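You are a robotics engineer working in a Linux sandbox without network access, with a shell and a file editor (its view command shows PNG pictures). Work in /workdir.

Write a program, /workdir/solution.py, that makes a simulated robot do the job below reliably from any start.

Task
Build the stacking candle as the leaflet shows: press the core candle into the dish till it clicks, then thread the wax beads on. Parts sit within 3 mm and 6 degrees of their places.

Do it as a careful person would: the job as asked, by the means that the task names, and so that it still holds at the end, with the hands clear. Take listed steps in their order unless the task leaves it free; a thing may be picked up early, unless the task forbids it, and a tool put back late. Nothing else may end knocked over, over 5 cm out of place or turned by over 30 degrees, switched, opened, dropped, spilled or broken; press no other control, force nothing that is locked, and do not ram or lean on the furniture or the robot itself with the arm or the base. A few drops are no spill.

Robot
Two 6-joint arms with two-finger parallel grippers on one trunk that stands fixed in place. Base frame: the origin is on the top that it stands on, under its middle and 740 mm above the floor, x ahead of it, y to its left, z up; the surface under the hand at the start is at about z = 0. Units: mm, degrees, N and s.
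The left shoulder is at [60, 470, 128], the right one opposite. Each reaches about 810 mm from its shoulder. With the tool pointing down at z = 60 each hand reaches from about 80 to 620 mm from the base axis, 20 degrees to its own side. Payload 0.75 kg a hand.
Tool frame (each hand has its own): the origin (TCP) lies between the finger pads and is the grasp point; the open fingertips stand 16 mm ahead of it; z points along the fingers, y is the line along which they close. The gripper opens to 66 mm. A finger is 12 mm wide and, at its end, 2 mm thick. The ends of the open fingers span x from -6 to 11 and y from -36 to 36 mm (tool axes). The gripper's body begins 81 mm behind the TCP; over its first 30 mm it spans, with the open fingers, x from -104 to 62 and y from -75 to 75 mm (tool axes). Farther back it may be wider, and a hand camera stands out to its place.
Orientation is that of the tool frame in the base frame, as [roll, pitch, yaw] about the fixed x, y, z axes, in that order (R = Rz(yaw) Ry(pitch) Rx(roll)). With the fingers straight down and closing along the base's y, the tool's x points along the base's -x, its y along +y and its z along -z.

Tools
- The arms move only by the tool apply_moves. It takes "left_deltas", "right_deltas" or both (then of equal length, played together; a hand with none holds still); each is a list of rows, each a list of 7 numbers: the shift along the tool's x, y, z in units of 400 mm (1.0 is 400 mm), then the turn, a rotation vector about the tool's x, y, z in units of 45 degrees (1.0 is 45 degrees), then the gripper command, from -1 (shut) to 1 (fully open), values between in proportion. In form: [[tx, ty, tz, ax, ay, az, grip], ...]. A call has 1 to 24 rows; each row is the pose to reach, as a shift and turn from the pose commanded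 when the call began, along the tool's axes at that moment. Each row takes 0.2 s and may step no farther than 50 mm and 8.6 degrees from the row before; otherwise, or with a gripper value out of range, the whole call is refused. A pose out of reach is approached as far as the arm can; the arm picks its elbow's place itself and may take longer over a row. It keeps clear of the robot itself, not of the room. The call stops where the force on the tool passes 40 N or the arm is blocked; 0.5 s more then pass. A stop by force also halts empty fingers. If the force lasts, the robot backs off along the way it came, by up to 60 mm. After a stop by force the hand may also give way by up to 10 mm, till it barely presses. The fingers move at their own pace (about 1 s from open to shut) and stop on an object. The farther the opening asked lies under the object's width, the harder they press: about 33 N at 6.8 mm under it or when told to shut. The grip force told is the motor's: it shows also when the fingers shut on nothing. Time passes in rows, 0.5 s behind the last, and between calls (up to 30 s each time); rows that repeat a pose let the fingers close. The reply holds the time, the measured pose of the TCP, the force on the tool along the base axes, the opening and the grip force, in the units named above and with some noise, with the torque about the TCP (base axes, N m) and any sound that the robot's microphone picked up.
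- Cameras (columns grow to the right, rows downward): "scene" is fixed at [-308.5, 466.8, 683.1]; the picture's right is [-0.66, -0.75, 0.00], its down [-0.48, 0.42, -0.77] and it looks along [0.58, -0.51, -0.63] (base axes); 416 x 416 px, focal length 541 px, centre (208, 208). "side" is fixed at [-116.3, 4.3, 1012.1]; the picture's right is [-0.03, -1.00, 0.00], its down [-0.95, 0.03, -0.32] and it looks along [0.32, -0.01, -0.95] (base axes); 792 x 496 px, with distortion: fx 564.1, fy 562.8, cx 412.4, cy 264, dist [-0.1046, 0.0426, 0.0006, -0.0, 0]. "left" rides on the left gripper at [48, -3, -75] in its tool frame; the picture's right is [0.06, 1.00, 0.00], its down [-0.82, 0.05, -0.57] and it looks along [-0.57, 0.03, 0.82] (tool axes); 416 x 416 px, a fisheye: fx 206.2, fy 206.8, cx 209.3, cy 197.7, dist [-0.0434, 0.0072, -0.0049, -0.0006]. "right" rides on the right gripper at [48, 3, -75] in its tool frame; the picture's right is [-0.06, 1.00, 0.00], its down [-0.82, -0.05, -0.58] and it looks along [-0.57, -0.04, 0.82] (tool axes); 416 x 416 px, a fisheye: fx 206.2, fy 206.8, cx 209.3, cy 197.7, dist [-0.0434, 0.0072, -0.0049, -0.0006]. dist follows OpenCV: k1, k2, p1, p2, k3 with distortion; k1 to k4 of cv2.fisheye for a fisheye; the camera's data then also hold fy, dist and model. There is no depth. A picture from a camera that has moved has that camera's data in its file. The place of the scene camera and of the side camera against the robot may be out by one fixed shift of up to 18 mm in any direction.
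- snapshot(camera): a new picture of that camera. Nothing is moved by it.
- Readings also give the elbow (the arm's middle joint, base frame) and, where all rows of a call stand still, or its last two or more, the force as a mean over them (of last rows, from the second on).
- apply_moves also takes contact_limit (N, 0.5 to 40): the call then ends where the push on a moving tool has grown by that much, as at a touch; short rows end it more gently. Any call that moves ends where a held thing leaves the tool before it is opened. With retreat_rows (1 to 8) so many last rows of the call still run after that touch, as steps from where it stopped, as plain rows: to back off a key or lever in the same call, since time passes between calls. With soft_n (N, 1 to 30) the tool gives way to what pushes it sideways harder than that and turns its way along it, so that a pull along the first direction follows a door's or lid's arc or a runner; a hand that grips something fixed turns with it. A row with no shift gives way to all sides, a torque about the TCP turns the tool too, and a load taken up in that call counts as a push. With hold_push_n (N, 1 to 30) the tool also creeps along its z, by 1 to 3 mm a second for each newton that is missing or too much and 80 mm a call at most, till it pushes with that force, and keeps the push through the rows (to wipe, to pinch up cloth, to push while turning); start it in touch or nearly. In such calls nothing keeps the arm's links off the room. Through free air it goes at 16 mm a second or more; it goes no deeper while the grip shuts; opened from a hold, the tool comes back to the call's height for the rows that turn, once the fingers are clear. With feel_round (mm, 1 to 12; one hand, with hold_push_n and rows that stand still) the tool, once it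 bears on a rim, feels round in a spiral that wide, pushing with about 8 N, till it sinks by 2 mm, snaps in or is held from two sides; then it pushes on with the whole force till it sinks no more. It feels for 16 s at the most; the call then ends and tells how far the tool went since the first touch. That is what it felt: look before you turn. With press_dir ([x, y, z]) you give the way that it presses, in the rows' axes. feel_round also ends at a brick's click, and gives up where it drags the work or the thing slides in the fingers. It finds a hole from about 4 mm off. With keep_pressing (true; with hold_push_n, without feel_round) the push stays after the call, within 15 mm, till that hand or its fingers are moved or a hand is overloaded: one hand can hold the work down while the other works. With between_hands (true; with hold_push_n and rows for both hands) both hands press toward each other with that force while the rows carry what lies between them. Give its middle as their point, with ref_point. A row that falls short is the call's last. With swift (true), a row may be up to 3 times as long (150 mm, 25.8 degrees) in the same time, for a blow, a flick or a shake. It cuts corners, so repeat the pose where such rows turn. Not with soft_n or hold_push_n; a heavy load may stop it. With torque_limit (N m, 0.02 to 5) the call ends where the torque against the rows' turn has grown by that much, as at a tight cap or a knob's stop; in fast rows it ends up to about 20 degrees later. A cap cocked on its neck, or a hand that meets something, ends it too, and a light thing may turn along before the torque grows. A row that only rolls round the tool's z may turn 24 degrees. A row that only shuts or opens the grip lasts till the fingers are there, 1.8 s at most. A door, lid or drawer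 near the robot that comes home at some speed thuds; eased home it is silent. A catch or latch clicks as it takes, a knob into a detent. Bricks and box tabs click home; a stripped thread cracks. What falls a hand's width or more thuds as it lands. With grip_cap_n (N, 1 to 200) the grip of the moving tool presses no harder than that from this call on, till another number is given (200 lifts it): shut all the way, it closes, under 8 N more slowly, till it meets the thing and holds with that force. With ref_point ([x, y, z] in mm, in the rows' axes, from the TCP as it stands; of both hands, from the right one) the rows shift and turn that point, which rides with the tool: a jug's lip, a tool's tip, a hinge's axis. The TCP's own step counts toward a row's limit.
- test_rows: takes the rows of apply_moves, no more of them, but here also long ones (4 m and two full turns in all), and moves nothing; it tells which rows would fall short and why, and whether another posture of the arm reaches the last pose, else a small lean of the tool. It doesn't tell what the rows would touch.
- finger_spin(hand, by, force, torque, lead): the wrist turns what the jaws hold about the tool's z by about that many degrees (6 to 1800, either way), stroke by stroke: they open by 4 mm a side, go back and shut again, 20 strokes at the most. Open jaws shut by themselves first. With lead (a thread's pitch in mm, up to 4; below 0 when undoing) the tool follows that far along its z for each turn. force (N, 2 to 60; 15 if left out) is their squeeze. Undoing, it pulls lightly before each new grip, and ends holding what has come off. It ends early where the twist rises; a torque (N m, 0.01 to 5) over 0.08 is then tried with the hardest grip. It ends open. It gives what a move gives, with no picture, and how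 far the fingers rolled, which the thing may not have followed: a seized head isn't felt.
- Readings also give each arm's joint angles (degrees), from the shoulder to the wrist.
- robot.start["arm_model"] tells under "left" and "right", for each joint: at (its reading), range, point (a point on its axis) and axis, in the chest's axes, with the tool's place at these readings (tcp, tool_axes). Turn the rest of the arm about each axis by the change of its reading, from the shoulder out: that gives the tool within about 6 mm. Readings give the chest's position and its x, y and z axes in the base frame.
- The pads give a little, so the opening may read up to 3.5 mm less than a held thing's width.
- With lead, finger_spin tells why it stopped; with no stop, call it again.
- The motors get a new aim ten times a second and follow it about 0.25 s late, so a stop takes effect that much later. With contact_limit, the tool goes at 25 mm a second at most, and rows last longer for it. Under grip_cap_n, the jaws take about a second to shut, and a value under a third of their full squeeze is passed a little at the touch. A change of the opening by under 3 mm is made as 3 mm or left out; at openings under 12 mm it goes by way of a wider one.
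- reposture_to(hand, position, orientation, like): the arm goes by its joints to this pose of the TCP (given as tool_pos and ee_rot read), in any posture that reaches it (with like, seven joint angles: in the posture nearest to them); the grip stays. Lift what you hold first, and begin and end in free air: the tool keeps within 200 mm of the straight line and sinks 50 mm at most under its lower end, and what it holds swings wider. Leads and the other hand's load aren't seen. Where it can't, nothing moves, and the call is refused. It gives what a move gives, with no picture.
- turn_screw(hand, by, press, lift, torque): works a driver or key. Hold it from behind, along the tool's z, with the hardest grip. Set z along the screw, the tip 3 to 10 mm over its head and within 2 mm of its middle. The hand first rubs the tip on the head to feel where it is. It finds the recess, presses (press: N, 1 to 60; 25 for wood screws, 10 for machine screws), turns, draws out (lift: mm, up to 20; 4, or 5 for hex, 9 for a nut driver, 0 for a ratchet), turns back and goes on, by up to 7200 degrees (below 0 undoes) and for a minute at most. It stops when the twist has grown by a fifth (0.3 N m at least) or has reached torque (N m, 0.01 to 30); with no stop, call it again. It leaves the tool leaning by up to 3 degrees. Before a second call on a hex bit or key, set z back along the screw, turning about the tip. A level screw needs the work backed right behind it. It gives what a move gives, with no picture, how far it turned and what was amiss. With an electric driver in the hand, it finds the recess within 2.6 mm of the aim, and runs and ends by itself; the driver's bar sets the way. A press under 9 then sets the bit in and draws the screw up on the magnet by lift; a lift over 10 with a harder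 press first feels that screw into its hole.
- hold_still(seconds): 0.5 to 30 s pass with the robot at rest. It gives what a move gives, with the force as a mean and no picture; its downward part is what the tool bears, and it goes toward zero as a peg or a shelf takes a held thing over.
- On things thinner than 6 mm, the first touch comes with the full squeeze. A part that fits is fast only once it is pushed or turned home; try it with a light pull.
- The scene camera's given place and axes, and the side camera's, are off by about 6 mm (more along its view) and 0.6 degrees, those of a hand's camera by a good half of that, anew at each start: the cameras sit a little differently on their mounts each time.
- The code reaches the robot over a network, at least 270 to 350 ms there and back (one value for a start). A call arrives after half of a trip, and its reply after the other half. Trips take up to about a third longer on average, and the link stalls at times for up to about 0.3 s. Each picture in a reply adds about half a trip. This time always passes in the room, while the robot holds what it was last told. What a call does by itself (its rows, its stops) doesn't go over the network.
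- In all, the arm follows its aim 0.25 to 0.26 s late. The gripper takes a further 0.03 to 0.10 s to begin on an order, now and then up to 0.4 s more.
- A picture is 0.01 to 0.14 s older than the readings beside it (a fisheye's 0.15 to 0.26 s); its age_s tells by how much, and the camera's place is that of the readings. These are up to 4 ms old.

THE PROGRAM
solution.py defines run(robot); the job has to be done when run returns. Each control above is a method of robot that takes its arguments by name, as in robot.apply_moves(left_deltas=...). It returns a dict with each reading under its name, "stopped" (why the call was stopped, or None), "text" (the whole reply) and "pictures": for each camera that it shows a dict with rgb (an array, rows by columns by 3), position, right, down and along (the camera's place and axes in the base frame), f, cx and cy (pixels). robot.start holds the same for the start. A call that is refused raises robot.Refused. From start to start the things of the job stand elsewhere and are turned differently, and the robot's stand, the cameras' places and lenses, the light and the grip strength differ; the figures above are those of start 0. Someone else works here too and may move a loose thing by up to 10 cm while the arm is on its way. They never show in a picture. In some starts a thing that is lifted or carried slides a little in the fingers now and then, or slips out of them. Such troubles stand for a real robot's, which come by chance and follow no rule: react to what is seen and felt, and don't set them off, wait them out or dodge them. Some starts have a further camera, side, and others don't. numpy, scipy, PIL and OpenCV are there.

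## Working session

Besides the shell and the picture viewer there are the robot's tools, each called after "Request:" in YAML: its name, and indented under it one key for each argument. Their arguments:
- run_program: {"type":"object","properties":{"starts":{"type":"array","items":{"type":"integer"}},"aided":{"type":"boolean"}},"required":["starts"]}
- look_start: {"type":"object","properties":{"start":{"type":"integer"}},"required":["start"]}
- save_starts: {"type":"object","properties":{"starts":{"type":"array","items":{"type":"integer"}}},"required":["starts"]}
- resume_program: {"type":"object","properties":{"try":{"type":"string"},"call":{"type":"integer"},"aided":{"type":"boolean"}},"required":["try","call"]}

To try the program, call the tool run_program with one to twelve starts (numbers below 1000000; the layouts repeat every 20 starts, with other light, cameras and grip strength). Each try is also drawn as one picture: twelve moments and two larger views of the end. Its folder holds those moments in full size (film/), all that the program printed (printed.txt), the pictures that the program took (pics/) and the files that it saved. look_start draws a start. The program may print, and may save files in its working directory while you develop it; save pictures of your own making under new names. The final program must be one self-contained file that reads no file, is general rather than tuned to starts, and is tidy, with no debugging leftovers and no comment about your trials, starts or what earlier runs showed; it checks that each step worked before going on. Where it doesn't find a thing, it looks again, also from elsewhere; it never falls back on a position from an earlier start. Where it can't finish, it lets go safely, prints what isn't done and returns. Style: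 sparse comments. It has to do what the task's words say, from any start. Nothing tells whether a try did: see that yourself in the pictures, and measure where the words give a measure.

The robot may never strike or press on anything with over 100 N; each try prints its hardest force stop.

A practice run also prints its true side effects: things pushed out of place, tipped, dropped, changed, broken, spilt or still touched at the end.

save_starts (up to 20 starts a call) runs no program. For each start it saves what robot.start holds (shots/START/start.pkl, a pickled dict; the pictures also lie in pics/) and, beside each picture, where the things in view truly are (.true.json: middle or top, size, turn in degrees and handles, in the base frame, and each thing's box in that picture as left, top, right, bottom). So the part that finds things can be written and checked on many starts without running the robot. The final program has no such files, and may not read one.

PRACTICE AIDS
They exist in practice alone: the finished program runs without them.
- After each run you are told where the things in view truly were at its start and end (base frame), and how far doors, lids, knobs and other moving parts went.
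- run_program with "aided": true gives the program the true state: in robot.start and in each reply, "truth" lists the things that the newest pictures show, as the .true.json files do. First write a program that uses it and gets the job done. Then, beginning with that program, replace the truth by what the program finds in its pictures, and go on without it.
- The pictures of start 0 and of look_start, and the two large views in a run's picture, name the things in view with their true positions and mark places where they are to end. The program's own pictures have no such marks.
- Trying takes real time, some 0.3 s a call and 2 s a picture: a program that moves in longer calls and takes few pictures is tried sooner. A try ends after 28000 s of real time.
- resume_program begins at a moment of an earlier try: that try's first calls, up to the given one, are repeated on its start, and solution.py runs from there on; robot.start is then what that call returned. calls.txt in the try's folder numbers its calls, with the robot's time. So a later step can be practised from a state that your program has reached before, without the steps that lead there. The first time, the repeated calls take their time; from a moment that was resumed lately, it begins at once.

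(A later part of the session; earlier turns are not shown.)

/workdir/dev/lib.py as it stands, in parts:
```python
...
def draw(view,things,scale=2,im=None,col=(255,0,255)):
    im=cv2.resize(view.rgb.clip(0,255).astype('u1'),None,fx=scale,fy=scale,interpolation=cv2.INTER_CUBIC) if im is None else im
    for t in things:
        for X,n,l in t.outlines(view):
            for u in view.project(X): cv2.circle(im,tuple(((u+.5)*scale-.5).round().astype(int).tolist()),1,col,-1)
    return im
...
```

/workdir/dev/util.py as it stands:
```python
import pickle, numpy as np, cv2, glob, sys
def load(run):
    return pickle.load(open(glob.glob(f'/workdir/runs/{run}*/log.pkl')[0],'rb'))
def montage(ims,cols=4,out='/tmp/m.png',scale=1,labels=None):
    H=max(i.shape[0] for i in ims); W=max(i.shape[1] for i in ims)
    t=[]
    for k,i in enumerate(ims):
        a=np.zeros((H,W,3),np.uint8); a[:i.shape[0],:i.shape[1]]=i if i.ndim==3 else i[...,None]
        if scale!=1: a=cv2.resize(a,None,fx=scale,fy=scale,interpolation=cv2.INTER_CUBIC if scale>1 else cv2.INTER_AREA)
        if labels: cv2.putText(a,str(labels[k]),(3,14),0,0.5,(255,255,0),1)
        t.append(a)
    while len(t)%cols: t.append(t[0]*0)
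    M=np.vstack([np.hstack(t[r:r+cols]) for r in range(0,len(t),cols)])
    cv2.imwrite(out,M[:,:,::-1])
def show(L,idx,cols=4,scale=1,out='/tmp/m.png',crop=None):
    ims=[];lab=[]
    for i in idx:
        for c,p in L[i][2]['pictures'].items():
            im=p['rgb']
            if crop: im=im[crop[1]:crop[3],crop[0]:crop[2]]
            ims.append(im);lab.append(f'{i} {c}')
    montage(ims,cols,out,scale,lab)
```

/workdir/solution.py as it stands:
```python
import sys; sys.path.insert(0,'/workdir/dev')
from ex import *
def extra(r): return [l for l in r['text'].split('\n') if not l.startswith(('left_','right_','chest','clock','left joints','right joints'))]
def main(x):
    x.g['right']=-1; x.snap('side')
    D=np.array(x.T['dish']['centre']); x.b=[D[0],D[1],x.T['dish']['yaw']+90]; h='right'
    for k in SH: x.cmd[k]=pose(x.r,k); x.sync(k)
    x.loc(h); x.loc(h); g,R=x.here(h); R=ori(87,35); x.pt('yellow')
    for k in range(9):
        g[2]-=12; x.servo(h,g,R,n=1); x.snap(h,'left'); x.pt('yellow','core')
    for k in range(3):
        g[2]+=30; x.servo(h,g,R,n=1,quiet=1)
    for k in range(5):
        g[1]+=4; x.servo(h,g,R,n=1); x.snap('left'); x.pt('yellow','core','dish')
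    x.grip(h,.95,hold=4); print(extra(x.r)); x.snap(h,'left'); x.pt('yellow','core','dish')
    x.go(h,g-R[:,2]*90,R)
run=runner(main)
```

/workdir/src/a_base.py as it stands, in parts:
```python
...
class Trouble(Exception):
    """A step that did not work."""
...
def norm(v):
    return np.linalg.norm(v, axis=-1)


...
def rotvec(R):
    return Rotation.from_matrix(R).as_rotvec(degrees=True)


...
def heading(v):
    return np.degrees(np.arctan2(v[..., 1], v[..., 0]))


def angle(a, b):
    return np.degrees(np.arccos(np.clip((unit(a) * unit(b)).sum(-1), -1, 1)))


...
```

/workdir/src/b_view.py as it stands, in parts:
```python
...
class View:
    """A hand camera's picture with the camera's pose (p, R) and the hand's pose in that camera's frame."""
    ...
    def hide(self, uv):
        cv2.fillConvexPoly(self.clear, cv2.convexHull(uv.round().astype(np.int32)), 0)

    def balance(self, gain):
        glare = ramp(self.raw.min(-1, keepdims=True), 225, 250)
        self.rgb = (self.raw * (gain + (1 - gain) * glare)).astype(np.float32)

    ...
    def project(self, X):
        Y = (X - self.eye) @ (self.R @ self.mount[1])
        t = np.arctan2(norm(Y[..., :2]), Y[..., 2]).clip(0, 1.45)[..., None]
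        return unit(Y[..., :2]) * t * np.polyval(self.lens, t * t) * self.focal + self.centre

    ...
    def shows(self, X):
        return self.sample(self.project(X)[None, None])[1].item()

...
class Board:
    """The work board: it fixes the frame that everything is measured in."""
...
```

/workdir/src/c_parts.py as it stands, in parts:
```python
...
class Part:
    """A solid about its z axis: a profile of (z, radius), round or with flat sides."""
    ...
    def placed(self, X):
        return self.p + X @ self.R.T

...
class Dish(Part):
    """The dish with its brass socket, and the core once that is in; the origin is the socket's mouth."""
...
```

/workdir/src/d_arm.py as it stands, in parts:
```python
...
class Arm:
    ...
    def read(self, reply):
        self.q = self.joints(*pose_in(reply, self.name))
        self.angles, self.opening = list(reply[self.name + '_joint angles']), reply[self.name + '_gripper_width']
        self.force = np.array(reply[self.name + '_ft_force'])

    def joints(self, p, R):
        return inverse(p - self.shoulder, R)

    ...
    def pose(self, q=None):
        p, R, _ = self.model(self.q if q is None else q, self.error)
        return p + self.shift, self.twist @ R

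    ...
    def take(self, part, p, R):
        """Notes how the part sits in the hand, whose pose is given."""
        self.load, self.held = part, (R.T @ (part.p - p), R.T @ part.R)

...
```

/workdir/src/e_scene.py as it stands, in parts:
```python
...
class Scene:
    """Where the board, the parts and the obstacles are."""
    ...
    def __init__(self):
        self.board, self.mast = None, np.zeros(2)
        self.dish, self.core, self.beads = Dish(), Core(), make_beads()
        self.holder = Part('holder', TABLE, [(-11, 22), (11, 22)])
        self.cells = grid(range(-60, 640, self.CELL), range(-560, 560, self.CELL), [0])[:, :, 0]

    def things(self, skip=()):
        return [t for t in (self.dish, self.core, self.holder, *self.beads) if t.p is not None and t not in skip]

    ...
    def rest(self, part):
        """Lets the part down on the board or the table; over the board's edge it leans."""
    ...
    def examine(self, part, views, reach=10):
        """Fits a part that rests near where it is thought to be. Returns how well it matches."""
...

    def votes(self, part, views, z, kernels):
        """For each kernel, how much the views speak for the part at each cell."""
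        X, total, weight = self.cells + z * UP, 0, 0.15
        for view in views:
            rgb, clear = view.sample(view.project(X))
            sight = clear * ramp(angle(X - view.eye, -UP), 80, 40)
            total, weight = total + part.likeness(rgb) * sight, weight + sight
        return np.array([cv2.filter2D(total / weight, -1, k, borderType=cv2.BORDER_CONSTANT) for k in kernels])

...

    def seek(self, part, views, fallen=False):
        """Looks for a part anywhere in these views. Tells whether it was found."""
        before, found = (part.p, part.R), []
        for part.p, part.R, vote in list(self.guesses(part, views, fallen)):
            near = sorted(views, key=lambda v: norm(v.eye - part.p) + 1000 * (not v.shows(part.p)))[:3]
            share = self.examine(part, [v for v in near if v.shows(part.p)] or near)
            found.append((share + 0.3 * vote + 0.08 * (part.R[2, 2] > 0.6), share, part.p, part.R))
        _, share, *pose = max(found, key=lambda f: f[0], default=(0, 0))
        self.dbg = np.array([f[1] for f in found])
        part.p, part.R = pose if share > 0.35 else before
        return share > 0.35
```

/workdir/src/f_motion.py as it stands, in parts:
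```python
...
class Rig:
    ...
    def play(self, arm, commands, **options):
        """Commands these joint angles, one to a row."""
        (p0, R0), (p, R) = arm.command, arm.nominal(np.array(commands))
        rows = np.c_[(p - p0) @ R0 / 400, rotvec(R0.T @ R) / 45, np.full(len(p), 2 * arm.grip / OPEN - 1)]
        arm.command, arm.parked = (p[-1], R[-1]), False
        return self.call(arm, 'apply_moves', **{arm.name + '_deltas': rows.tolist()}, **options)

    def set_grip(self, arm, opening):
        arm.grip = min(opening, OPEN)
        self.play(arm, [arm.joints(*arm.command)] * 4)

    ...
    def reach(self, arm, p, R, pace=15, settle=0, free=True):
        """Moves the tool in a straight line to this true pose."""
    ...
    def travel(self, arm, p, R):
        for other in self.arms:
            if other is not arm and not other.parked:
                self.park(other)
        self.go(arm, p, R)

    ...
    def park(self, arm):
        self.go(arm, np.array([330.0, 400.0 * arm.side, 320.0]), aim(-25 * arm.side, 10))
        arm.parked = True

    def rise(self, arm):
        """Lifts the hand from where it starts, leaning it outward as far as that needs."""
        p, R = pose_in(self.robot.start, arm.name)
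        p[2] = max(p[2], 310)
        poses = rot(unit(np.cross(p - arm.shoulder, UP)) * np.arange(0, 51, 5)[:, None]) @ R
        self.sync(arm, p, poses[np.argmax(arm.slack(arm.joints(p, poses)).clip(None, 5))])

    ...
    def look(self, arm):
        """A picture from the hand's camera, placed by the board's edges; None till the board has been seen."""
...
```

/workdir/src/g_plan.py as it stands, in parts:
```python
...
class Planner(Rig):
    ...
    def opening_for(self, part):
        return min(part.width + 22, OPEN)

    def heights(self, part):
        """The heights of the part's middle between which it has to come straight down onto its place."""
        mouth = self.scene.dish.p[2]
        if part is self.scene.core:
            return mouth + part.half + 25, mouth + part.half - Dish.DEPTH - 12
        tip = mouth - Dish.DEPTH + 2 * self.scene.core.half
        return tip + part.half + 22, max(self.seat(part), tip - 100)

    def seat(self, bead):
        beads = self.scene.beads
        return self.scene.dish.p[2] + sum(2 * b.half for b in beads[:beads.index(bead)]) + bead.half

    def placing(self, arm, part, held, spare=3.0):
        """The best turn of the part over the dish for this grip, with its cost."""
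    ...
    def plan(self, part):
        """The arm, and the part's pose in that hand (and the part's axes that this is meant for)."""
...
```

```bash
cd /workdir; cat > src/h_job.py <<'E'


# ---------------------------------------------------------------- the job

class Builder(Planner):
    # Places to look from, for the left arm: x, y, z, azimuth and tilt of the tool.
    STATIONS = [(310, 290, 315, -35, 0), (200, 150, 310, 0, 0), (190, 240, 310, -90, 0),
                (400, 210, 295, -90, 0), (330, 330, 310, 10, 0)]
    MORE_STATIONS = [(250, 60, 300, -120, 5), (300, 130, 300, 0, 0), (380, 60, 290, -60, 20), (250, 330, 300, 80, 0)]

    def tour(self, arm, stations):
        for x, y, z, azimuth, tilt in stations:
            self.travel(arm, np.array([x, y * arm.side, z], float), aim(azimuth * arm.side, tilt))
            view = self.look(arm)
            if view:
                yield view

    def survey(self):
        scene, views = self.scene, []
        for arm in self.arms:
            self.rise(arm)
        for arm in self.arms:
            seen = list(self.tour(arm, self.STATIONS))
            if len(arm.sightings) < 4:
                seen += self.tour(arm, self.MORE_STATIONS)
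            if len(arm.sightings) < 2:
                raise Trouble(f'the {arm.name} hand does not see the work board')
            views += seen[1:]
        scene.mast = np.mean([arm.error[6:8] for arm in self.arms], 0)
        for part in (scene.dish, scene.core, *scene.beads):
            if not scene.seek(part, views):
                self.search(part)
        scene.holder.p = scene.core.p * [1, 1, 0] + (Board.TOP + scene.holder.half) * UP

    def search(self, part):
        """Looks for a lost part from place after place."""
        last, part.p, views = part.p, None, []
        for arm in sorted(self.arms, key=lambda arm: 0 if last is None else norm(arm.shoulder - last)):
            self.set_grip(arm, OPEN)
            for view in self.tour(arm, self.STATIONS + self.MORE_STATIONS):
                views.append(view)
                if len(views) > 1 and self.scene.seek(part, views, fallen=True):
                    return
        raise Trouble(f'the {part.name} is nowhere to be seen')

    def pose_for(self, p, R, held):
        """The tool pose that goes with this pose of the part."""
        R = R @ held[1].T
        return p - R @ held[0], R

    def near(self, arm, p, R, distance, turn):
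        at, axes = arm.pose()
        return norm(at - p) < distance and norm(rotvec(R @ axes.T)) < turn

    def come_over(self, part):
        """Brings a hand to a short way off the part, and makes sure that it still lies there."""
        seen_by = None
        for _ in range(8):
            arm, held = self.plan(part)
            p, R = self.pose_for(part.p, part.R, held)
            p = p - self.BACK * R[:, 2]
            if seen_by is arm and self.near(arm, p, R, 25, 20):
                return arm, held
            arm.grip = self.opening_for(part)
            self.travel(arm, p, R)
            view, seen_by = self.look(arm), arm
            if not self.scene.update(part, view):
                seen_by = None
                self.search(part)
        raise Trouble(f'the {part.name} is not found again')

    def fetch(self, part):
        arm, held = self.come_over(part)
        planned = part.p
        for back in (self.BACK, 22, 0, 0, 0):
            p, R = self.pose_for(part.p, part.R, held)
            if back in (0, self.BACK) and self.near(arm, p - back * R[:, 2], R, 1.8 if back == 0 else 10, 4):
                if back == 0:
                    break
                continue
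            self.reach(arm, p - back * R[:, 2], R, settle=1 if back == 0 else 0)
            if self.scene.examine(part, [self.look(arm)], 6) < 0.3 or norm(part.p - planned) > 12:
                self.withdraw(arm)
                raise Trouble(f'the {part.name} is not where it was')
        p, R = arm.pose()
        self.set_grip(arm, 0)
        if abs(arm.opening + 1 - part.width) > 4.5:
            self.set_grip(arm, self.opening_for(part))
            self.withdraw(arm)
            raise Trouble(f'the grip on the {part.name} is not right')
        part.p = part.p - R[:, 1] * ((part.p - p) @ R[:, 1])
        arm.take(part, p, R)
        p, R = arm.pose()
        self.reach(arm, p + 28 * UP, R, pace=8)
        self.reach(arm, p + self.LIFT * UP, R)
        return arm

    def withdraw(self, arm):
        p, R = arm.pose()
        self.reach(arm, p - self.BACK * R[:, 2], R)

    def watch(self, arm):
        """Looks at how the part sits in the hand and where the dish is. Returns the part's match."""
        view, part = self.look(arm), arm.load
        part.p, part.R = view.p + view.R @ arm.held[0], view.R @ arm.held[1]
        share = self.scene.examine_held(part, view)
        if share > 0.3:
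            arm.take(part, view.p, view.R)
        return view, share

    def bring_over(self, arm):
        """Carries the load to above its place and gives the turn that it is to have there."""
        part, scene = arm.load, self.scene
        self.watch(arm)
        for _ in range(4):
            cost, Q = self.placing(arm, part, arm.held, spare=0)
            if not np.isfinite(cost):
                raise Trouble(f'the {part.name} cannot be put in its place as it is held')
            planned = scene.dish.p
            self.travel(arm, *self.pose_for(np.r_[planned[:2], self.heights(part)[0]], Q, arm.held))
            view, _ = self.watch(arm)
            if not scene.examine_dish(view, part) and not scene.seek(scene.dish, [view]):
                raise Trouble('the dish is not where it was')
            if norm(scene.dish.p - planned) < 15:
                return Q
        raise Trouble('the dish does not stay in its place')

    def lower(self, arm, Q, z, **options):
        """Moves the load's middle to this height on the candle's axis."""
        self.reach(arm, *self.pose_for(np.r_[self.scene.dish.p[:2], z], Q, arm.held), **options)

    def centre(self, arm, Q, z, within, rounds):
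        """Moves and looks till the load's lower end is on the candle's axis."""
        part = arm.load
        for _ in range(rounds):
            self.lower(arm, Q, z, settle=2)
            view, share = self.watch(arm)
            sure = self.scene.examine_dish(view, part) and share > 0.3
            miss = norm((part.placed(-part.half * UP) - self.scene.dish.p)[:2])
            if sure and miss < within and angle(part.R[:, 2], UP) < 2.5:
                return True
        return sure and miss < 2 * within

    def let_go(self, arm):
        part, arm.load = arm.load, None
        self.set_grip(arm, self.opening_for(part))
        self.withdraw(arm)

    def seat_core(self, arm):
        scene, core = self.scene, self.scene.core
        core.sunk = 0
        Q = self.bring_over(arm)
        mouth = scene.dish.p[2] + core.half
        self.centre(arm, Q, mouth + 12, 3, 2)
        if not self.centre(arm, Q, mouth + 4, 0.9, 5):
            raise Trouble('the core does not come over the socket')
        for depth in (3, 10, Dish.DEPTH - 2):
            self.lower(arm, Q, mouth - depth, pace=5, free=False)
        self.press(arm)
        self.let_go(arm)
        scene.dish.core = core

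    def press(self, arm):
        (p, R), heard = arm.command, len(self.sounds)
        for depth in range(4, 45, 4):
            self.play(arm, [arm.joints(p - (depth - d) * UP, R) for d in (2, 0, 0)])
            if 'snap' in self.sounds[heard:]:
                break
        self.play(arm, arm.joints(p + np.linspace(-depth, 0, 5)[:, None] * UP, R))

    def thread(self, arm):
        scene, bead = self.scene, arm.load
        Q = self.bring_over(arm)
        top, low = self.heights(bead)
        if not self.centre(arm, Q, top - 8, 1.5, 4):
            raise Trouble(f'the {bead.name} does not come over the candle')
        for z in np.linspace(top - 8, low + 1.5, int((top - low) / 22) + 2)[1:]:
            self.lower(arm, Q, z, pace=8, free=False)
        self.let_go(arm)
        bead.p, bead.R = np.r_[scene.dish.p[:2], self.seat(bead)], Q
        scene.dish.covered, scene.core.sunk = True, Dish.DEPTH + bead.p[2] + bead.half - scene.dish.p[2]
        scene.stack.append(bead)

    def build(self):
        scene = self.scene
        self.survey()
        scene.core.sunk = 2 * scene.holder.half
        self.seat_core(self.fetch(scene.core))
        scene.core.sunk = Dish.DEPTH
        for bead in scene.beads:
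            self.thread(self.fetch(bead))
        for arm in self.arms:
            self.park(arm)


def run(robot):
    Builder(robot).build()
E
python - <<'E'
s=open('/workdir/src/e_scene.py').read()
s=s.replace("        self.holder = Part(","        self.stack = []\n        self.holder = Part(")
s=s.replace('''    def votes(self, part,''','''    def examine_held(self, part, view):
        """Fits the part in the hand, which can only have slid and turned between the pads."""
        axes = np.kron(np.eye(2), view.R)
        spread = axes @ np.diag(np.array([3, 0.7, 3, 1.5, 4, 1.5]) ** 2) @ axes.T
        share, matched, _ = fit([view], part, spread, (14, 9, 6, 4, 3))
        return share * min(matched / 14, 1)

    def examine_dish(self, view, load=None):
        """Fits the dish, with the core if that is in. Tells whether it is there."""
        if load:
            view.hide(view.project(load.placed(load.corners * 1.05)))
        self.rest(self.dish)
        before = self.dish.p
        share, matched, _ = fit([view], self.dish, [5, 5, 0.5, 0.25, 0.25, 0.01], (16, 10, 6, 4, 3))
        self.dbg = share, matched
        if share < 0.3 or matched < 15:
            self.dish.p = before
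            return False
        return True

    def update(self, part, view):
        """Follows up the part, and the beads that lie about, in a new view. Tells whether the part shows."""
        for bead in self.beads:
            if bead is not part and bead not in self.stack and not self.confirm(bead, view):
                self.seek(bead, [view], least=0.55)
        return self.confirm(part, view) or self.seek(part, [view])

    def confirm(self, part, view):
        before = part.p, part.R
        if view.shows(part.p) and self.examine(part, [view]) > 0.4:
            return True
        part.p, part.R = before
        return False

    def votes(self, part,''')
s=s.replace("def seek(self, part, views, fallen=False):","def seek(self, part, views, fallen=False, least=0.38):").replace("share > 0.35","share > least")
open('/workdir/src/e_scene.py','w').write(s)
E
cat > src/z_dev.py <<'E'


# ---- dev footer
import pickle as _pk, time as _tm, traceback as _tb
np.set_printoptions(precision=1, suppress=True, linewidth=220)
_LOG, _OUT, _T = [], [], {}
def _say(*a): _OUT.append(f'{len(_LOG)-1:4d} ' + ' '.join(f'{x:.2f}' if isinstance(x, float) else str(x) for x in a))
def _key(n): return 'dish' if n == 'candle dish' else n.split()[0]
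class _Robot:
    def __init__(s, r):
        s.r, s.start, s.Refused = r, r.start, r.Refused; s.note('start', None, r.start)
    def note(s, n, k, r):
        _LOG.append((n, k, r))
        for t in r.get('truth', []): _T[_key(t['name'])] = t
        if r.get('stopped'): _say('STOP', r['stopped'])
        if r.get('heard'): _say('HEARD', r['heard'])
        if n != 'start' and 'out of reach' in r.get('text', ''): _say('OUT OF REACH')
    def __getattr__(s, n):
        def f(**k):
            r = getattr(s.r, n)(**k); s.note(n, k, r); return r
        return f
_G = [None]
def _true(part):
    t = _T.get(_key(part.name))
    if not t or _G[0] is None or part.p is None: return ''
    b0, b1 = _G[0]; M = b1.R @ b0.R.T
    p = b1.p + M @ (part.p - (15 * UP if part.name == 'dish' else 0) - b0.p)
    return f"err {p - t['centre']} tilt {angle(part.R[:, 2], UP):.0f}/{t['tilt']} true {np.array(t['centre'])}"
def _wrap(cls, name, after, before=None):
    f = getattr(cls, name)
    def g(s, *a, **k):
        if before: before(s, *a)
        r = f(s, *a, **k)
        if after: after(s, r, *a)
        return r
    setattr(cls, name, g)
def _look(s, v, arm):
    if _G[0] is None and 'dish' in _T and s.scene.board:
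        _G[0] = s.scene.board, Board(*_T['dish']['centre'][:2], _T['dish']['yaw'] + 90)
    if v is None: return _say('look none')
    n = len(arm.sightings); ok = n > getattr(arm, '_n', 0); arm._n = n
    v._i = len(_LOG) - 1; _LOG[-1][2]['view'] = dict(p=v.p, R=v.R, mount=v.mount, opening=arm.opening, gain=np.median(arm.gains[-9:], 0) if arm.gains else np.ones(3), ok=ok, board=(s.scene.board.p, s.scene.board.R),
        parts={t.name: (t.p, t.R) for t in s.scene.things()}, held=arm.held, load=arm.load and arm.load.name, sunk=s.scene.core.sunk, stack=len(s.scene.stack))
    _say('look', arm.name[0], 'ok' if ok else 'NOLOC', v.p, f'az {heading(v.R[:,2]):.0f} t {angle(v.R[:,2],-UP):.0f} shift', arm.shift)
_wrap(Rig, 'look', _look)
_wrap(Scene, 'seek', lambda s, r, part, *a: (r or len(a[0]) > 1) and _say('  seek', part.name[:6], r, s.dbg.round(2).tolist()[:9], _true(part)))
_wrap(Scene, 'update', lambda s, r, part, *a: _say('  update', part.name[:6], r, _true(part)))
_ex = Scene.examine
def _examine(s, part, views, reach=10):
    r = _ex(s, part, views, reach)
    if reach == 6: _say('  examine', part.name[:6], r, _true(part))
    return r
Scene.examine = _examine
_wrap(Scene, 'examine_held', lambda s, r, part, v: _say('  held', part.name[:6], r, v.R.T @ (part.p - v.p), _true(part)))
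_wrap(Scene, 'examine_dish', lambda s, r, v, load=None: _say('  dish', r, *s.dbg, _true(s.dish), *(['miss', (load.placed(-load.half * UP) - s.dish.p)] if load else [])))
_wrap(Planner, 'plan', lambda s, r, part: _say('plan', part.name[:6], r[0].name, s.dbg, r[1][0], f'tilt {angle(r[1][1][:,2],-UP):.0f}'))
_wrap(Rig, 'route', lambda s, r, arm, goal: _say('route', arm.name[0], len(r), goal))
_wrap(Rig, 'reach', lambda s, r, arm, p, R: _say('  reach', p, 'off', arm.pose()[0] - p, f'{norm(rotvec(R @ arm.pose()[1].T)):.1f} F', arm.force))
_wrap(Rig, 'set_grip', lambda s, r, arm, o: _say('  grip', o, arm.opening))
def _play(s, r, arm, c):
    if getattr(s, '_pr', 0): _say('    press', arm.pose()[0], 'F', arm.force, arm.opening, r[arm.name + '_grip_force'])
_wrap(Rig, 'play', _play)
_wrap(Builder, 'press', lambda s, *a: setattr(s, '_pr', 0), lambda s, *a: setattr(s, '_pr', 1))
_run = run
def run(robot):
    t0 = _tm.process_time()
    try: _run(_Robot(robot))
    except Exception: _say(_tb.format_exc()); print(_tb.format_exc()[-400:])
    finally:
        for n, k, r in _LOG[1:]:
            r.pop('text', None) if not r.get('stopped') else None
        open('trace.txt', 'w').write('\n'.join(_OUT) + '\n'); _pk.dump(_LOG, open('log.pkl', 'wb')); print('calls', len(_LOG), 'cpu', round(_tm.process_time() - t0))
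E
cat > mk.sh <<'E'
#!/bin/sh
cd /workdir; if [ "$1" = final ]; then cat src/[a-y]_*.py > solution.py; else cat src/[a-z]_*.py > solution.py; fi; python -m py_compile solution.py && wc -l solution.py
E
chmod +x mk.sh; ./mk.sh
```

```text
1254 solution.py
```

Request:
run_program:
  starts: [0]
  aided: true

```text
start 0: the program ran to its end; ended at 429 s after 205 calls; force stops 0; side effects: sc white is still touched; picture: runs/015_start0/film.png
truly, at the start (base frame, mm): candle dish middle [296.0, 50.0, 26.0], turned -97.0 degrees; pink fluted bead middle [371.0, -245.0, 20.0], turned -133.0 degrees; yellow hexagon bead middle [252.0, -121.0, 21.0], turned -3.0 degrees; green ball bead middle [170.0, 33.0, 29.0], turned 17.0 degrees; white disc bead middle [162.0, 257.0, 14.0], turned -56.0 degrees; purple square bead middle [207.0, -237.0, 13.0], turned -10.0 degrees; orange disc bead middle [280.0, 248.0, 19.0], turned -170.0 degrees; blue cone bead middle [409.0, -60.0, 25.0], turned -139.0 degrees; core candle middle [381.0, 171.0, 113.0], turned -97.0 degrees; grooved post middle [408.0, -395.0, 81.0], turned -90.0 degrees; grooved post middle [348.0, -395.0, 81.0], turned -90.0 degrees; grooved post middle [288.0, -395.0, 81.0], turned -90.0 degrees; lantern roof middle [368.0, -520.0, 40.0], turned -90.0 degrees; grooved post middle [228.0, -395.0, 81.0], turned -90.0 degrees; beeswax candle middle [233.0, -480.0, 43.0], turned -90.0 degrees; candle cup middle [233.0, -570.0, 24.0], turned -90.0 degrees
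truly, at the end (base frame, mm): candle dish middle [294.0, 53.0, 26.0], turned -96.0 degrees; pink fluted bead middle [294.0, 52.0, 53.0], turned 56.0 degrees; yellow hexagon bead middle [294.0, 52.0, 75.0], turned 24.0 degrees; green ball bead middle [294.0, 52.0, 103.0], turned -69.0 degrees; white disc bead middle [293.0, 53.0, 250.0], turned 118.0 degrees; purple square bead middle [207.0, -237.0, 13.0], turned -10.0 degrees; orange disc bead middle [280.0, 248.0, 19.0], turned -170.0 degrees; blue cone bead middle [409.0, -61.0, 25.0], turned -139.0 degrees; core candle middle [294.0, 53.0, 126.0], turned -131.0 degrees; grooved post middle [288.0, -395.0, 81.0], turned -90.0 degrees; grooved post middle [348.0, -395.0, 81.0], turned -90.0 degrees; stacking candle work board middle [296.0, 50.0, 17.0], turned -97.0 degrees; grooved post middle [228.0, -395.0, 81.0], turned -90.0 degrees; grooved post middle [408.0, -395.0, 81.0], turned -90.0 degrees; beeswax candle middle [233.0, -480.0, 43.0], turned -90.0 degrees; lantern roof middle [368.0, -520.0, 40.0], turned -90.0 degrees
^^^^^^^^^^^^^^
  File "solution.py", line 1182, in run
    Builder(robot).build()
    ~~~~~~~~~~~~~~~~~~~~^^
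  File "solution.py", line 1176, in build
    self.thread(self.fetch(bead))
    ~~~~~~~~~~~^^^^^^^^^^^^^^^^^^
  File "solution.py", line 1161, in thread
    raise Trouble(f'the {bead.name} does not come over the candle')
<run_path>.Trouble: the white disc bead does not come over the candle

calls 206 cpu 14
```

```bash
cd /workdir; cut -c1-150 runs/015_start0/trace.txt | grep -v route | sed -n 1,135p
```

```text
   5 look l ok [310.9 300.6 318.3] az -100 t 2 shift [ 0.3 -0.1  0.1]
   7 look l ok [199.  147.3 307.7] az -110 t 0 shift [-0.1 -0.5 -0. ]
  10 look l ok [189.4 238.  311.7] az -52 t 0 shift [ 0.4 -0.2  0.1]
  12 look l ok [401.1 211.  292. ] az 35 t 0 shift [ 0.2  0.1 -0.1]
  15 look l ok [328.6 330.7 309.8] az 93 t 0 shift [-0.6  0.2 -0. ]
  18 look r ok [ 316.  -273.2  317.9] az 67 t 3 shift [-5.3 -0.5  0.2]
  20 look r ok [ 196.1 -154.1  309.9] az 158 t 0 shift [-0.5 -0.1 -0.1]
  23 look r ok [ 192.4 -241.6  312.5] az 112 t 0 shift [ 0.5 -0.2  0.5]
  25 look r ok [ 400.  -207.9  294.3] az -102 t 0 shift [ 0.3  0.1 -0.2]
  28 look r ok [ 330.5 -329.4  311.5] az 53 t 0 shift [ 1.1  0.2 -0.1]
  28   seek dish True [0.84, 0.87, 0.83] err [-0.1  0.2 -0.1] tilt 0/0 true [296.  50.  26.]
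  28   seek core c True [0.53, 0.17, 0.02] err [ 0.  -0.9  0.5] tilt 0/0 true [381. 171. 113.]
  28   seek pink f True [0.82] err [-1.4 -0.9 -0.6] tilt 18/20 true [ 371. -245.   20.]
  28   seek yellow True [0.85, 0.87, 0.87] err [-1.4  0.1  0. ] tilt 0/0 true [ 252. -121.   21.]
  28   seek green  True [0.86, 0.12] err [-0.2  0.  -0.6] tilt 0/0 true [170.  33.  29.]
  28   seek white  True [0.77, 0.19, 0.06] err [ 0.3 -0.   1.1] tilt 16/16 true [162. 257.  14.]
  28   seek purple True [0.83, 0.83, 0.83] err [-2.4  0.1 -0. ] tilt 0/0 true [ 207. -237.   13.]
  28   seek orange True [0.83, 0.29, 0.18] err [ 0.8 -1.   0. ] tilt 0/0 true [280. 248.  19.]
  28   seek blue c True [0.91, 0.28] err [-1.  -1.8 -0.1] tilt 0/0 true [409. -60.  25.]
  28 plan core c left 0.77 [ 8.6  0.  15.6] tilt 40
  32 look l ok [339.1 160.5 187. ] az 30 t 40 shift [-0.4 -0.5  0.2]
  32   seek blue c True [0.58, 0.29, 0.26] err [156.3 195.2 -11. ] tilt 0/0 true [409. -60.  25.]
  32   update core c True err [-1.4 -1.6  0.6] tilt 0/0 true [381. 171. 113.]
  32 plan core c left 0.11 [ 8.6  0.  15.6] tilt 40
  33   reach [367.1 177.3 148. ] off [ 0.2 -0.8  0.6] 0.3 F [ 0.9 -2.3  2.2]
  34 look l ok [367.3 177.2 148.2] az 30 t 40 shift [-0.   0.  -0.1]
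  34   examine core c 0.57 err [-3.2 -2.5  0.6] tilt 0/0 true [381. 171. 113.]
  36   reach [377.6 183.5 131.2] off [ 0.6  0.1 -2.8] 0.1 F [-1.6  2.1  1.4]
  37 look l ok [378.2 183.5 128.3] az 30 t 40 shift [ 0.  -0.1 -0.1]
  37   examine core c 0.57 err [-1.5 -1.4  0.6] tilt 0/0 true [381. 171. 113.]
  39   reach [379.3 184.7 131.1] off [ 1.6  0.8 -0.6] 0.2 F [ 2.3 -3.3 -2.4]
  40 look l ok [380.7 185.5 130.5] az 30 t 40 shift [-0.1  0.  -0.1]
  40   examine core c 0.62 err [-1.4 -1.3  0.6] tilt 0/0 true [381. 171. 113.]
  41   grip 0 10.40
  42   reach [380.6 185.5 159. ] off [-0.3 -0.9 -6. ] 0.6 F [-0.4  0.5 -4.3]
  43   reach [380.6 185.5 191. ] off [-0.2 -0.2 -4.6] 0.8 F [ 0.8  0.8 -4.3]
  44 look l ok [380.6 185.6 186.6] az 30 t 40 shift [-0.1  0.1  0.2]
  44   held core c 0.70 [ 7.9  0.2 11.6] err [-1.  -1.1  3.6] tilt 1/1 true [380. 171. 169.]
  47 look l ok [300.2  66.2 180. ] az 3 t 39 shift [-0.2 -0.2 -0.1]
  47   held core c 0.59 [ 7.4  0.2 11.7] err [-2.2  0.2  4.3] tilt 1/1 true [298.  52. 162.]
  47   dish True 0.85 38.06 err [-0.4  0.1  0.2] tilt 0/0 true [296.  50.  26.] miss [-0.9  3.2 22.6]
  48   reach [300.   64.2 169.4] off [ 0.4 -0.5  0.2] 0.5 F [ 0.1 -1.9  3. ]
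  49 look l ok [300.3  63.8 169.6] az 1 t 40 shift [-0.  -0.1 -0.1]
  49   held core c 0.56 [ 7.3  0.2 11.4] err [-2.2 -0.4  4.1] tilt 0/0 true [298.  50. 152.]
  49   dish True 0.76 35.18 err [-0.9  0.   0.2] tilt 0/0 true [296.  50.  26.] miss [ 0.6 -1.  12.4]
  52   reach [299.6  64.1 161.1] off [1.2 0.1 1. ] 0.6 F [-1.6  7.8 -1.9]
  53 look l ok [300.8  64.2 162.2] az 2 t 40 shift [ 0.1 -0.1 -0.1]
  53   held core c 0.60 [ 7.2  0.2 11.4] err [-2.6  0.   3.8] tilt 0/0 true [299.  50. 145.]
  53   dish True 0.80 36.69 err [-1.1  0.1  0.2] tilt 0/0 true [296.  50.  26.] miss [ 1.9 -0.2  5.2]
  56   reach [299.3  64.2 161. ] off [-0.4 -1.7  1.9] 0.6 F [-0.3  2.9 -3.8]
  57 look l ok [298.9  62.5 163.2] az 1 t 40 shift [ 0.1 -0.   0.1]
  57   held core c 0.60 [ 7.   0.2 11.8] err [-2.1  0.4  3.8] tilt 0/0 true [297.  48. 146.]
  57   dish True 0.81 37.89 err [-0.9  0.2  0.2] tilt 0/0 true [296.  50.  26.] miss [-0.1 -1.8  6.1]
  60   reach [299.1  64.3 161.1] off [-0.1  0.1  3.1] 0.6 F [-0.1  3.6 -3.5]
  61 look l ok [298.8  64.4 164.1] az 2 t 40 shift [ 0.1 -0.1  0. ]
  61   held core c 0.61 [ 6.9  0.2 11.4] err [-2.3  0.2  3.9] tilt 0/0 true [297.  50. 147.]
  61   dish True 0.74 34.76 err [-0.9 -0.   0.2] tilt 0/0 true [296.  50.  26.] miss [-0.2 -0.4  7.3]
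  62   reach [299.2  64.1 153.8] off [-0.9 -1.4  0.7] 0.1 F [ 0.  -0.8  3.3]
  63   reach [299.2  64.1 146.8] off [-0.2 -0.6  1. ] 0.3 F [ 0.2 -1.6  3.5]
  64   reach [299.2  64.1 140.8] off [-0.6 -1.5  3.3] 0.4 F [ 0.1 -2.5  5.7]
  65     press [299.8  62.4 143.9] F [-0.7 -1.   8.8] 10.40 33.40
  66     press [300.7  62.6 143.5] F [-0.9 -1.4 11.7] 10.30 32.60
  67     press [301.2  62.3 143.2] F [-1.8 -2.5 17.7] 10.30 32.60
  68     press [301.3  61.8 143.1] F [-4.1 -1.  21.2] 10.30 33.40
  69     press [301.6  62.  142. ] F [-4.8  1.7 23.1] 10.40 32.80
  70     press [302.1  62.  140.5] F [-2.9  2.  22.1] 10.40 32.60
  71     press [302.7  62.3 137.9] F [-1.2  1.3 21.9] 10.40 32.70
  72 HEARD snap
  72     press [301.7  63.4 133.6] F [-3.9  5.7 22.1] 10.40 32.70
  73     press [299.5  66.  133. ] F [ 1.9  4.5 -4.6] 10.40 32.90
  74   grip 34.00 34.40
  75   reach [251.6  64.2 190.8] off [ 0.6  1.1 -2.7] 0.5 F [ 0.6  1.5 -5. ]
  75 plan pink f right 3.22 [3.5 0.  9.5] tilt 55
  81 look r ok [ 366.3 -180.6   86.3] az -70 t 38 shift [-0.2  0.3  0.1]
  81   update pink f True err [-1.2 -1.9  0.3] tilt 21/20 true [ 371. -245.   20.]
  81 plan pink f right 3.02 [3.5 0.  9.5] tilt 55
  82   reach [ 377.8 -216.    47.8] off [-0.8  1.2 -5.3] 0.8 F [ 3.1  7.2 -1.5]
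  83 look r ok [ 377.3 -215.2   42.5] az -69 t 36 shift [-0.  -0.   0.1]
  83   examine pink f 0.93 err [-1.1 -2.  -0.2] tilt 21/20 true [ 371. -245.   20.]
  84   reach [ 382.8 -228.    29.5] off [-0.5  1.1 -0.7] 0.1 F [ 3.1  5.  -1.1]
  85 look r NOLOC [ 382.4 -227.    28.8] az -67 t 36 shift [-0.  -0.   0.1]
  85   examine pink f 0.92 err [-1.2 -1.9  0.2] tilt 20/20 true [ 371. -245.   20.]
  86   grip 0 54.20
  87   reach [ 383.3 -228.4   57. ] off [-1.6  0.7 -5.2] 0.6 F [ 0.3 -0.4 -4. ]
  88   reach [ 383.3 -228.4   89. ] off [ 0.2 -0.1 -2.7] 0.3 F [-1.  -0.2 -4.7]
  89 look r ok [ 383.7 -227.7   86.3] az -67 t 36 shift [ 0.3  0.2 -0.2]
  89   held pink f 0.91 [ 2.7 -0.2  9.1] err [-1.5 -1.1 -0.7] tilt 20/20 true [ 372. -246.   78.]
  95 look r ok [301.1  57.5 267. ] az 115 t 54 shift [-0.2 -0.2  0.3]
  95   held pink f 0.90 [ 2.9 -0.2  9.3] err [-0.5 -1.5  0.1] tilt 1/1 true [293.  50. 259.]
  95   dish True 0.75 51.86 err [-0.9 -1.   0.3] tilt 0/0 true [295.  53.  26.] miss [ -1.4  -3.7 205.8]
  98   reach [302.5  60.9 262.1] off [ 0.1  0.8 -1.9] 0.1 F [5.8 7.5 2.2]
  99 look r ok [303.1  61.3 260.4] az 115 t 55 shift [ 0.1 -0.2  0.2]
  99   held pink f 0.90 [ 2.9 -0.3  9.2] err [ 0.6 -1.7 -0.3] tilt 0/0 true [294.  54. 253.]
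  99   dish True 0.64 48.30 err [-0.5 -1.3  0.3] tilt 0/0 true [295.  53.  26.] miss [  0.1   0.6 199.4]
 100   reach [302.9  60.7 244.2] off [-0.  -0.1  0.5] 0.1 F [6.4 6.  1.9]
 101   reach [302.9  60.7 226.4] off [ 0.7 -0.1 -1.1] 0.4 F [1.1 1.6 2.4]
 102   reach [302.9  60.7 208.7] off [ 1.1  0.  -0.9] 0.4 F [1.1 0.4 2.7]
 103   reach [302.9  60.7 190.9] off [ 0.9 -0.6 -1.4] 0.4 F [1.3 0.9 2.1]
 104   reach [302.9  60.7 173.1] off [ 1.  -0.5 -2. ] 0.4 F [2.1 1.2 2.7]
 105   reach [302.9  60.7 155.3] off [ 1.1 -0.5 -1.3] 0.5 F [ 1.3 -0.4  2.8]
 106   reach [302.9  60.7 137.5] off [ 1.9 -0.4 -0.1] 0.2 F [ 1.5 -1.9  4.1]
 107   grip 66.00 66.10
 108   reach [330.1   5.6 179.5] off [ 0.7 -0.3 -5.6] 0.7 F [ 6.3  7.3 -0.3]
 108 plan yellow right 1.21 [ 4.3  0.  10.5] tilt 40
 112 look r ok [ 208.6 -104.1   91.5] az -0 t 40 shift [0.6 0.3 0.2]
 112   seek blue c True [0.89, 0.57, 0.87] err [-1.7 -0.8  0.1] tilt 0/0 true [409. -61.  25.]
 112   update yellow True err [-2.1 -0.8 -0.1] tilt 0/0 true [ 252. -121.   21.]
 112 plan yellow right 0.56 [ 4.3  0.  10.5] tilt 40
 113   reach [ 243.5 -108.1   48.5] off [ 0.3 -0.3  0.5] 0.4 F [-0.7  2.1  2.8]
 114 look r ok [ 243.3 -108.5   48.9] az -2 t 40 shift [0. 0. 0.]
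 114   examine yellow 0.90 err [-2.3 -0.7 -0.3] tilt 0/0 true [ 252. -121.   21.]
 116   reach [ 257.4 -108.5   31.5] off [ 0.9 -0.9 -2.2] 0.3 F [-1.   2.2  3.7]
 117 look r ok [ 257.9 -109.9   28.9] az -1 t 40 shift [-0.3 -0.3 -0.3]
 117   examine yellow 0.84 err [-2.7 -1.7 -0.8] tilt 0/0 true [ 252. -121.   21.]
 119   reach [ 257.1 -109.5   31. ] off [-0.1  1.6  1.1] 0.5 F [-1.1 -6.5  2. ]
 120 look r ok [ 257.1 -107.8   32. ] az -1 t 40 shift [-0.2 -0.2 -0.3]
 120   examine yellow 0.85 err [-3.1 -1.7 -0.7] tilt 0/0 true [ 252. -121.   21.]
 122   reach [ 256.7 -109.6   31. ] off [-1.1 -0.3 -0.3] 0.3 F [-0.1  7.2 -2.8]
 123 look r ok [ 255.5 -110.    30.9] az -0 t 40 shift [-0.1 -0.2 -0.1]
 123   examine yellow 0.88 err [-2.7 -1.4 -0.7] tilt 0/0 true [ 252. -121.   21.]
 124   grip 0 44.80
 125   reach [ 255.6 -111.3   59.5] off [-1.7 -0.4 -1.5] 0.6 F [ 0.6 -1.3 -4.5]
 126   reach [ 255.6 -111.3   91.5] off [-2.3 -0.  -0.7] 0.4 F [ 0.3  0.3 -5.1]
 127 look r ok [ 254.7 -110.9   91.6] az -0 t 39 shift [0.5 0.3 0.4]
 127   held yellow 0.85 [ 3.8 -0.  11.8] err [-0.9 -1.   0.1] tilt 1/1 true [ 249. -123.   80.]
 130 look r ok [295.9  62.2 267.8] az 25 t 40 shift [ 0.8 -0.2  0. ]
 130   held yellow 0.65 [ 4.   0.  11.6] err [-1.2 -0.2 -0.6] tilt 1/0 true [295.  50. 257.]
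 130   dish True 0.71 68.34 err [-1.  -0.6  0.1] tilt 0/0 true [295.  53.  26.] miss [ -0.2  -2.7 205.3]
 133   reach [296.   64.7 263.5] off [-0.1 -0.2  1.1] 0.4 F [ 0.9  2.2 -3.6]
 134 look r ok [295.4  64.8 264.9] az 25 t 41 shift [0.1 0.  0.1]
 134   held yellow 0.66 [ 3.9 -0.1 11.6] err [-1.5 -0.5 -1.4] tilt 0/1 true [295.  53. 255.]
 134   dish True 0.67 63.85 err [-1.  -0.3  0.1] tilt 0/0 true [295.  53.  26.] miss [ -0.5  -0.2 202.6]
 135   reach [295.9  65.  245.8] off [ 2.6 -1.  -3.8] 0.7 F [ 3.7 10.5  2.7]
 136   reach [295.9  65.  228.3] off [-0.1 -0.7 -1.4] 0.4 F [ 2.4 10.8  3.2]
 137   reach [295.9  65.  210.8] off [ 0.  -0.4  1.9] 0.2 F [1.8 9.4 2.5]
```

```bash
cd /workdir; cut -c1-150 runs/015_start0/trace.txt | grep -v route | grep -A45 "plan white" | head -60 | tail -42
cat > dev/v.py <<'E'
"""python v.py RUN i j k ... : draws logged views with the parts' estimates"""
from lib import *
def logged(L,i,post=True):
    r=L[i][2]; d=r['view']; pic=list(r['pictures'].values())[0]
    v=View(pic,d['p'],d['R'],d['mount'],d['opening']); v.balance(d['gain']); S=Scene(); S.board=Board(0,0,0); S.board.p,S.board.R=d['board']; S.core.sunk=d['sunk']
    for t in [S.dish,S.core,S.holder]+S.beads:
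        if t.name in d['parts']: t.p,t.R=d['parts'][t.name]
    S.stack=S.beads[:d['stack']]; S.dish.covered=d['stack']>0; load=None
    if S.core.p is not None and S.dish.p is not None and norm((S.core.p-S.dish.p)[:2])<15 and d['load']!='core candle': S.dish.core=S.core
    if d['load']:
        load=[t for t in S.things() if t.name==d['load']][0]; load.p,load.R=v.p+v.R@d['held'][0],v.R@d['held'][1]
    v.d=d; return v,S,load
if __name__=='__main__':
    L=load(sys.argv[1]); ims=[]; idx=[a for a in sys.argv[2:] if a.isdigit()]; sc=1 if 's' in sys.argv else 2
    for i in idx:
        v,S,ld=logged(L,int(i))
        ims.append(draw(v,[] if 'raw' in sys.argv else [t for t in S.things() if t is not S.holder]+[S.board],sc))
    montage(ims,min(len(ims),4//sc),labels=idx)
E
```

```text
 178   reach [164.  267.5  25.1] off [-0.  -0.1 -0.1] 0.1 F [ 2.7 -1.   3.9]
 179 look l ok [164.  267.6  25. ] az -177 t 25 shift [-0.1 -0.  -0. ]
 179   examine white  0.41 err [-0.9  0.3 -0.2] tilt 15/16 true [162. 256.  14.]
 181   reach [162.4 267.1  23.8] off [-1.5  0.8 -0.1] 0.3 F [ 1.  -0.4  4. ]
 182 look l ok [161.1 268.   23.7] az -176 t 26 shift [ 0.  0. -0.]
 182   examine white  0.35 err [-0.8  0.2 -0.1] tilt 15/16 true [162. 256.  14.]
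 183   grip 0 52.00
 184   reach [160.6 268.3  50.5] off [ 1.4 -0.   0.4] 0.5 F [-0.5 -0.5 -5.8]
 185   reach [160.6 268.3  82.5] off [-0.1  1.6  0.9] 0.2 F [-0.4 -0.1 -5.8]
 186 look l ok [160.5 270.1  83.5] az -177 t 26 shift [0.1 0.1 0.1]
 186   held white  0.29 [5.  0.3 7.1] err [ 0.6  0.2 -0. ] tilt 15/16 true [161. 259.  75.]
 191 look l ok [299.2  66.8 264.3] az -5 t 40 shift [ 0.  -0.1 -0.1]
 191   held white  0.24 [6.6 0.4 8.1] err [-0.7 -0.1  0.8] tilt 4/2 true [294.  53. 253.]
 191   dish True 0.69 56.20 err [-0.6 -0.5  0.1] tilt 0/0 true [294.  53.  26.] miss [  0.3   0.4 204.7]
 194   reach [297.6  67.  259.7] off [0.3 0.9 1.3] 0.3 F [ 1.5 -9.8  3.1]
 195 look l ok [297.9  68.2 261.1] az -6 t 40 shift [-0.   0.2  0. ]
 195   held white  0.19 [6.8 0.3 7.7] err [-0.4  0.2  0.8] tilt 4/2 true [292.  54. 250.]
 195   dish True 0.70 56.80 err [-0.6 -0.4  0.1] tilt 0/0 true [294.  53.  26.] miss [ -1.4   1.5 201.7]
 198   reach [297.6  67.2 259.7] off [ 1.1 -1.  -0.1] 0.2 F [-0.4 -0.6 -3.5]
 199 look l ok [298.9  65.8 259.6] az -5 t 40 shift [ 0.2 -0.2  0.1]
 199   held white  0.25 [ 7.7 -0.1  8.5] err [-0.7 -0.6 -0.9] tilt 2/2 true [293.  52. 249.]
 199   dish True 0.70 57.10 err [-0.6 -0.5  0.1] tilt 0/0 true [294.  53.  26.] miss [ -1.4  -1.1 199.1]
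 202   reach [297.6  67.  259.7] off [ 0.3  0.9 -0.7] 0.3 F [ 0.5 -4.3 -1.1]
 203 look l ok [297.9  68.2 259. ] az -5 t 40 shift [0.1 0.  0.1]
 203   held white  0.24 [ 7.8 -0.   8.5] err [-0.7 -0.  -0.5] tilt 2/2 true [292.  54. 248.]
 203   dish True 0.71 57.67 err [-0.3 -0.3  0.1] tilt 0/0 true [294.  53.  26.] miss [ -2.7   1.4 198.4]
 204   reach [297.9  67.2 259.7] off [0.1 0.4 0.8] 0.2 F [-1.3  0.6 -3.3]
 205 look l ok [298.   67.7 260.6] az -5 t 40 shift [0.1 0.1 0.1]
 205   held white  0.22 [6.7 0.4 7.9] err [-1.   0.8  0.2] tilt 4/2 true [293.  53. 250.]
 205   dish True 0.72 58.28 err [-0.3 -0.3  0.1] tilt 0/0 true [294.  53.  26.] miss [ -1.2   1.  201.1]
 205 Traceback (most recent call last):
  File "solution.py", line 1249, in run
    try: _run(_Robot(robot))
         ~~~~^^^^^^^^^^^^^^^
  File "solution.py", line 1182, in run
    Builder(robot).build()
    ~~~~~~~~~~~~~~~~~~~~^^
  File "solution.py", line 1176, in build
    self.thread(self.fetch(bead))
    ~~~~~~~~~~~^^^^^^^^^^^^^^^^^^
  File "solution.py", line 1161, in thread
    raise Trouble(f'the {bead.name} does not come over the candle')
```

```bash
cd /workdir/dev; python v.py 015 32 57 179 199
```

```text
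(no output)
```

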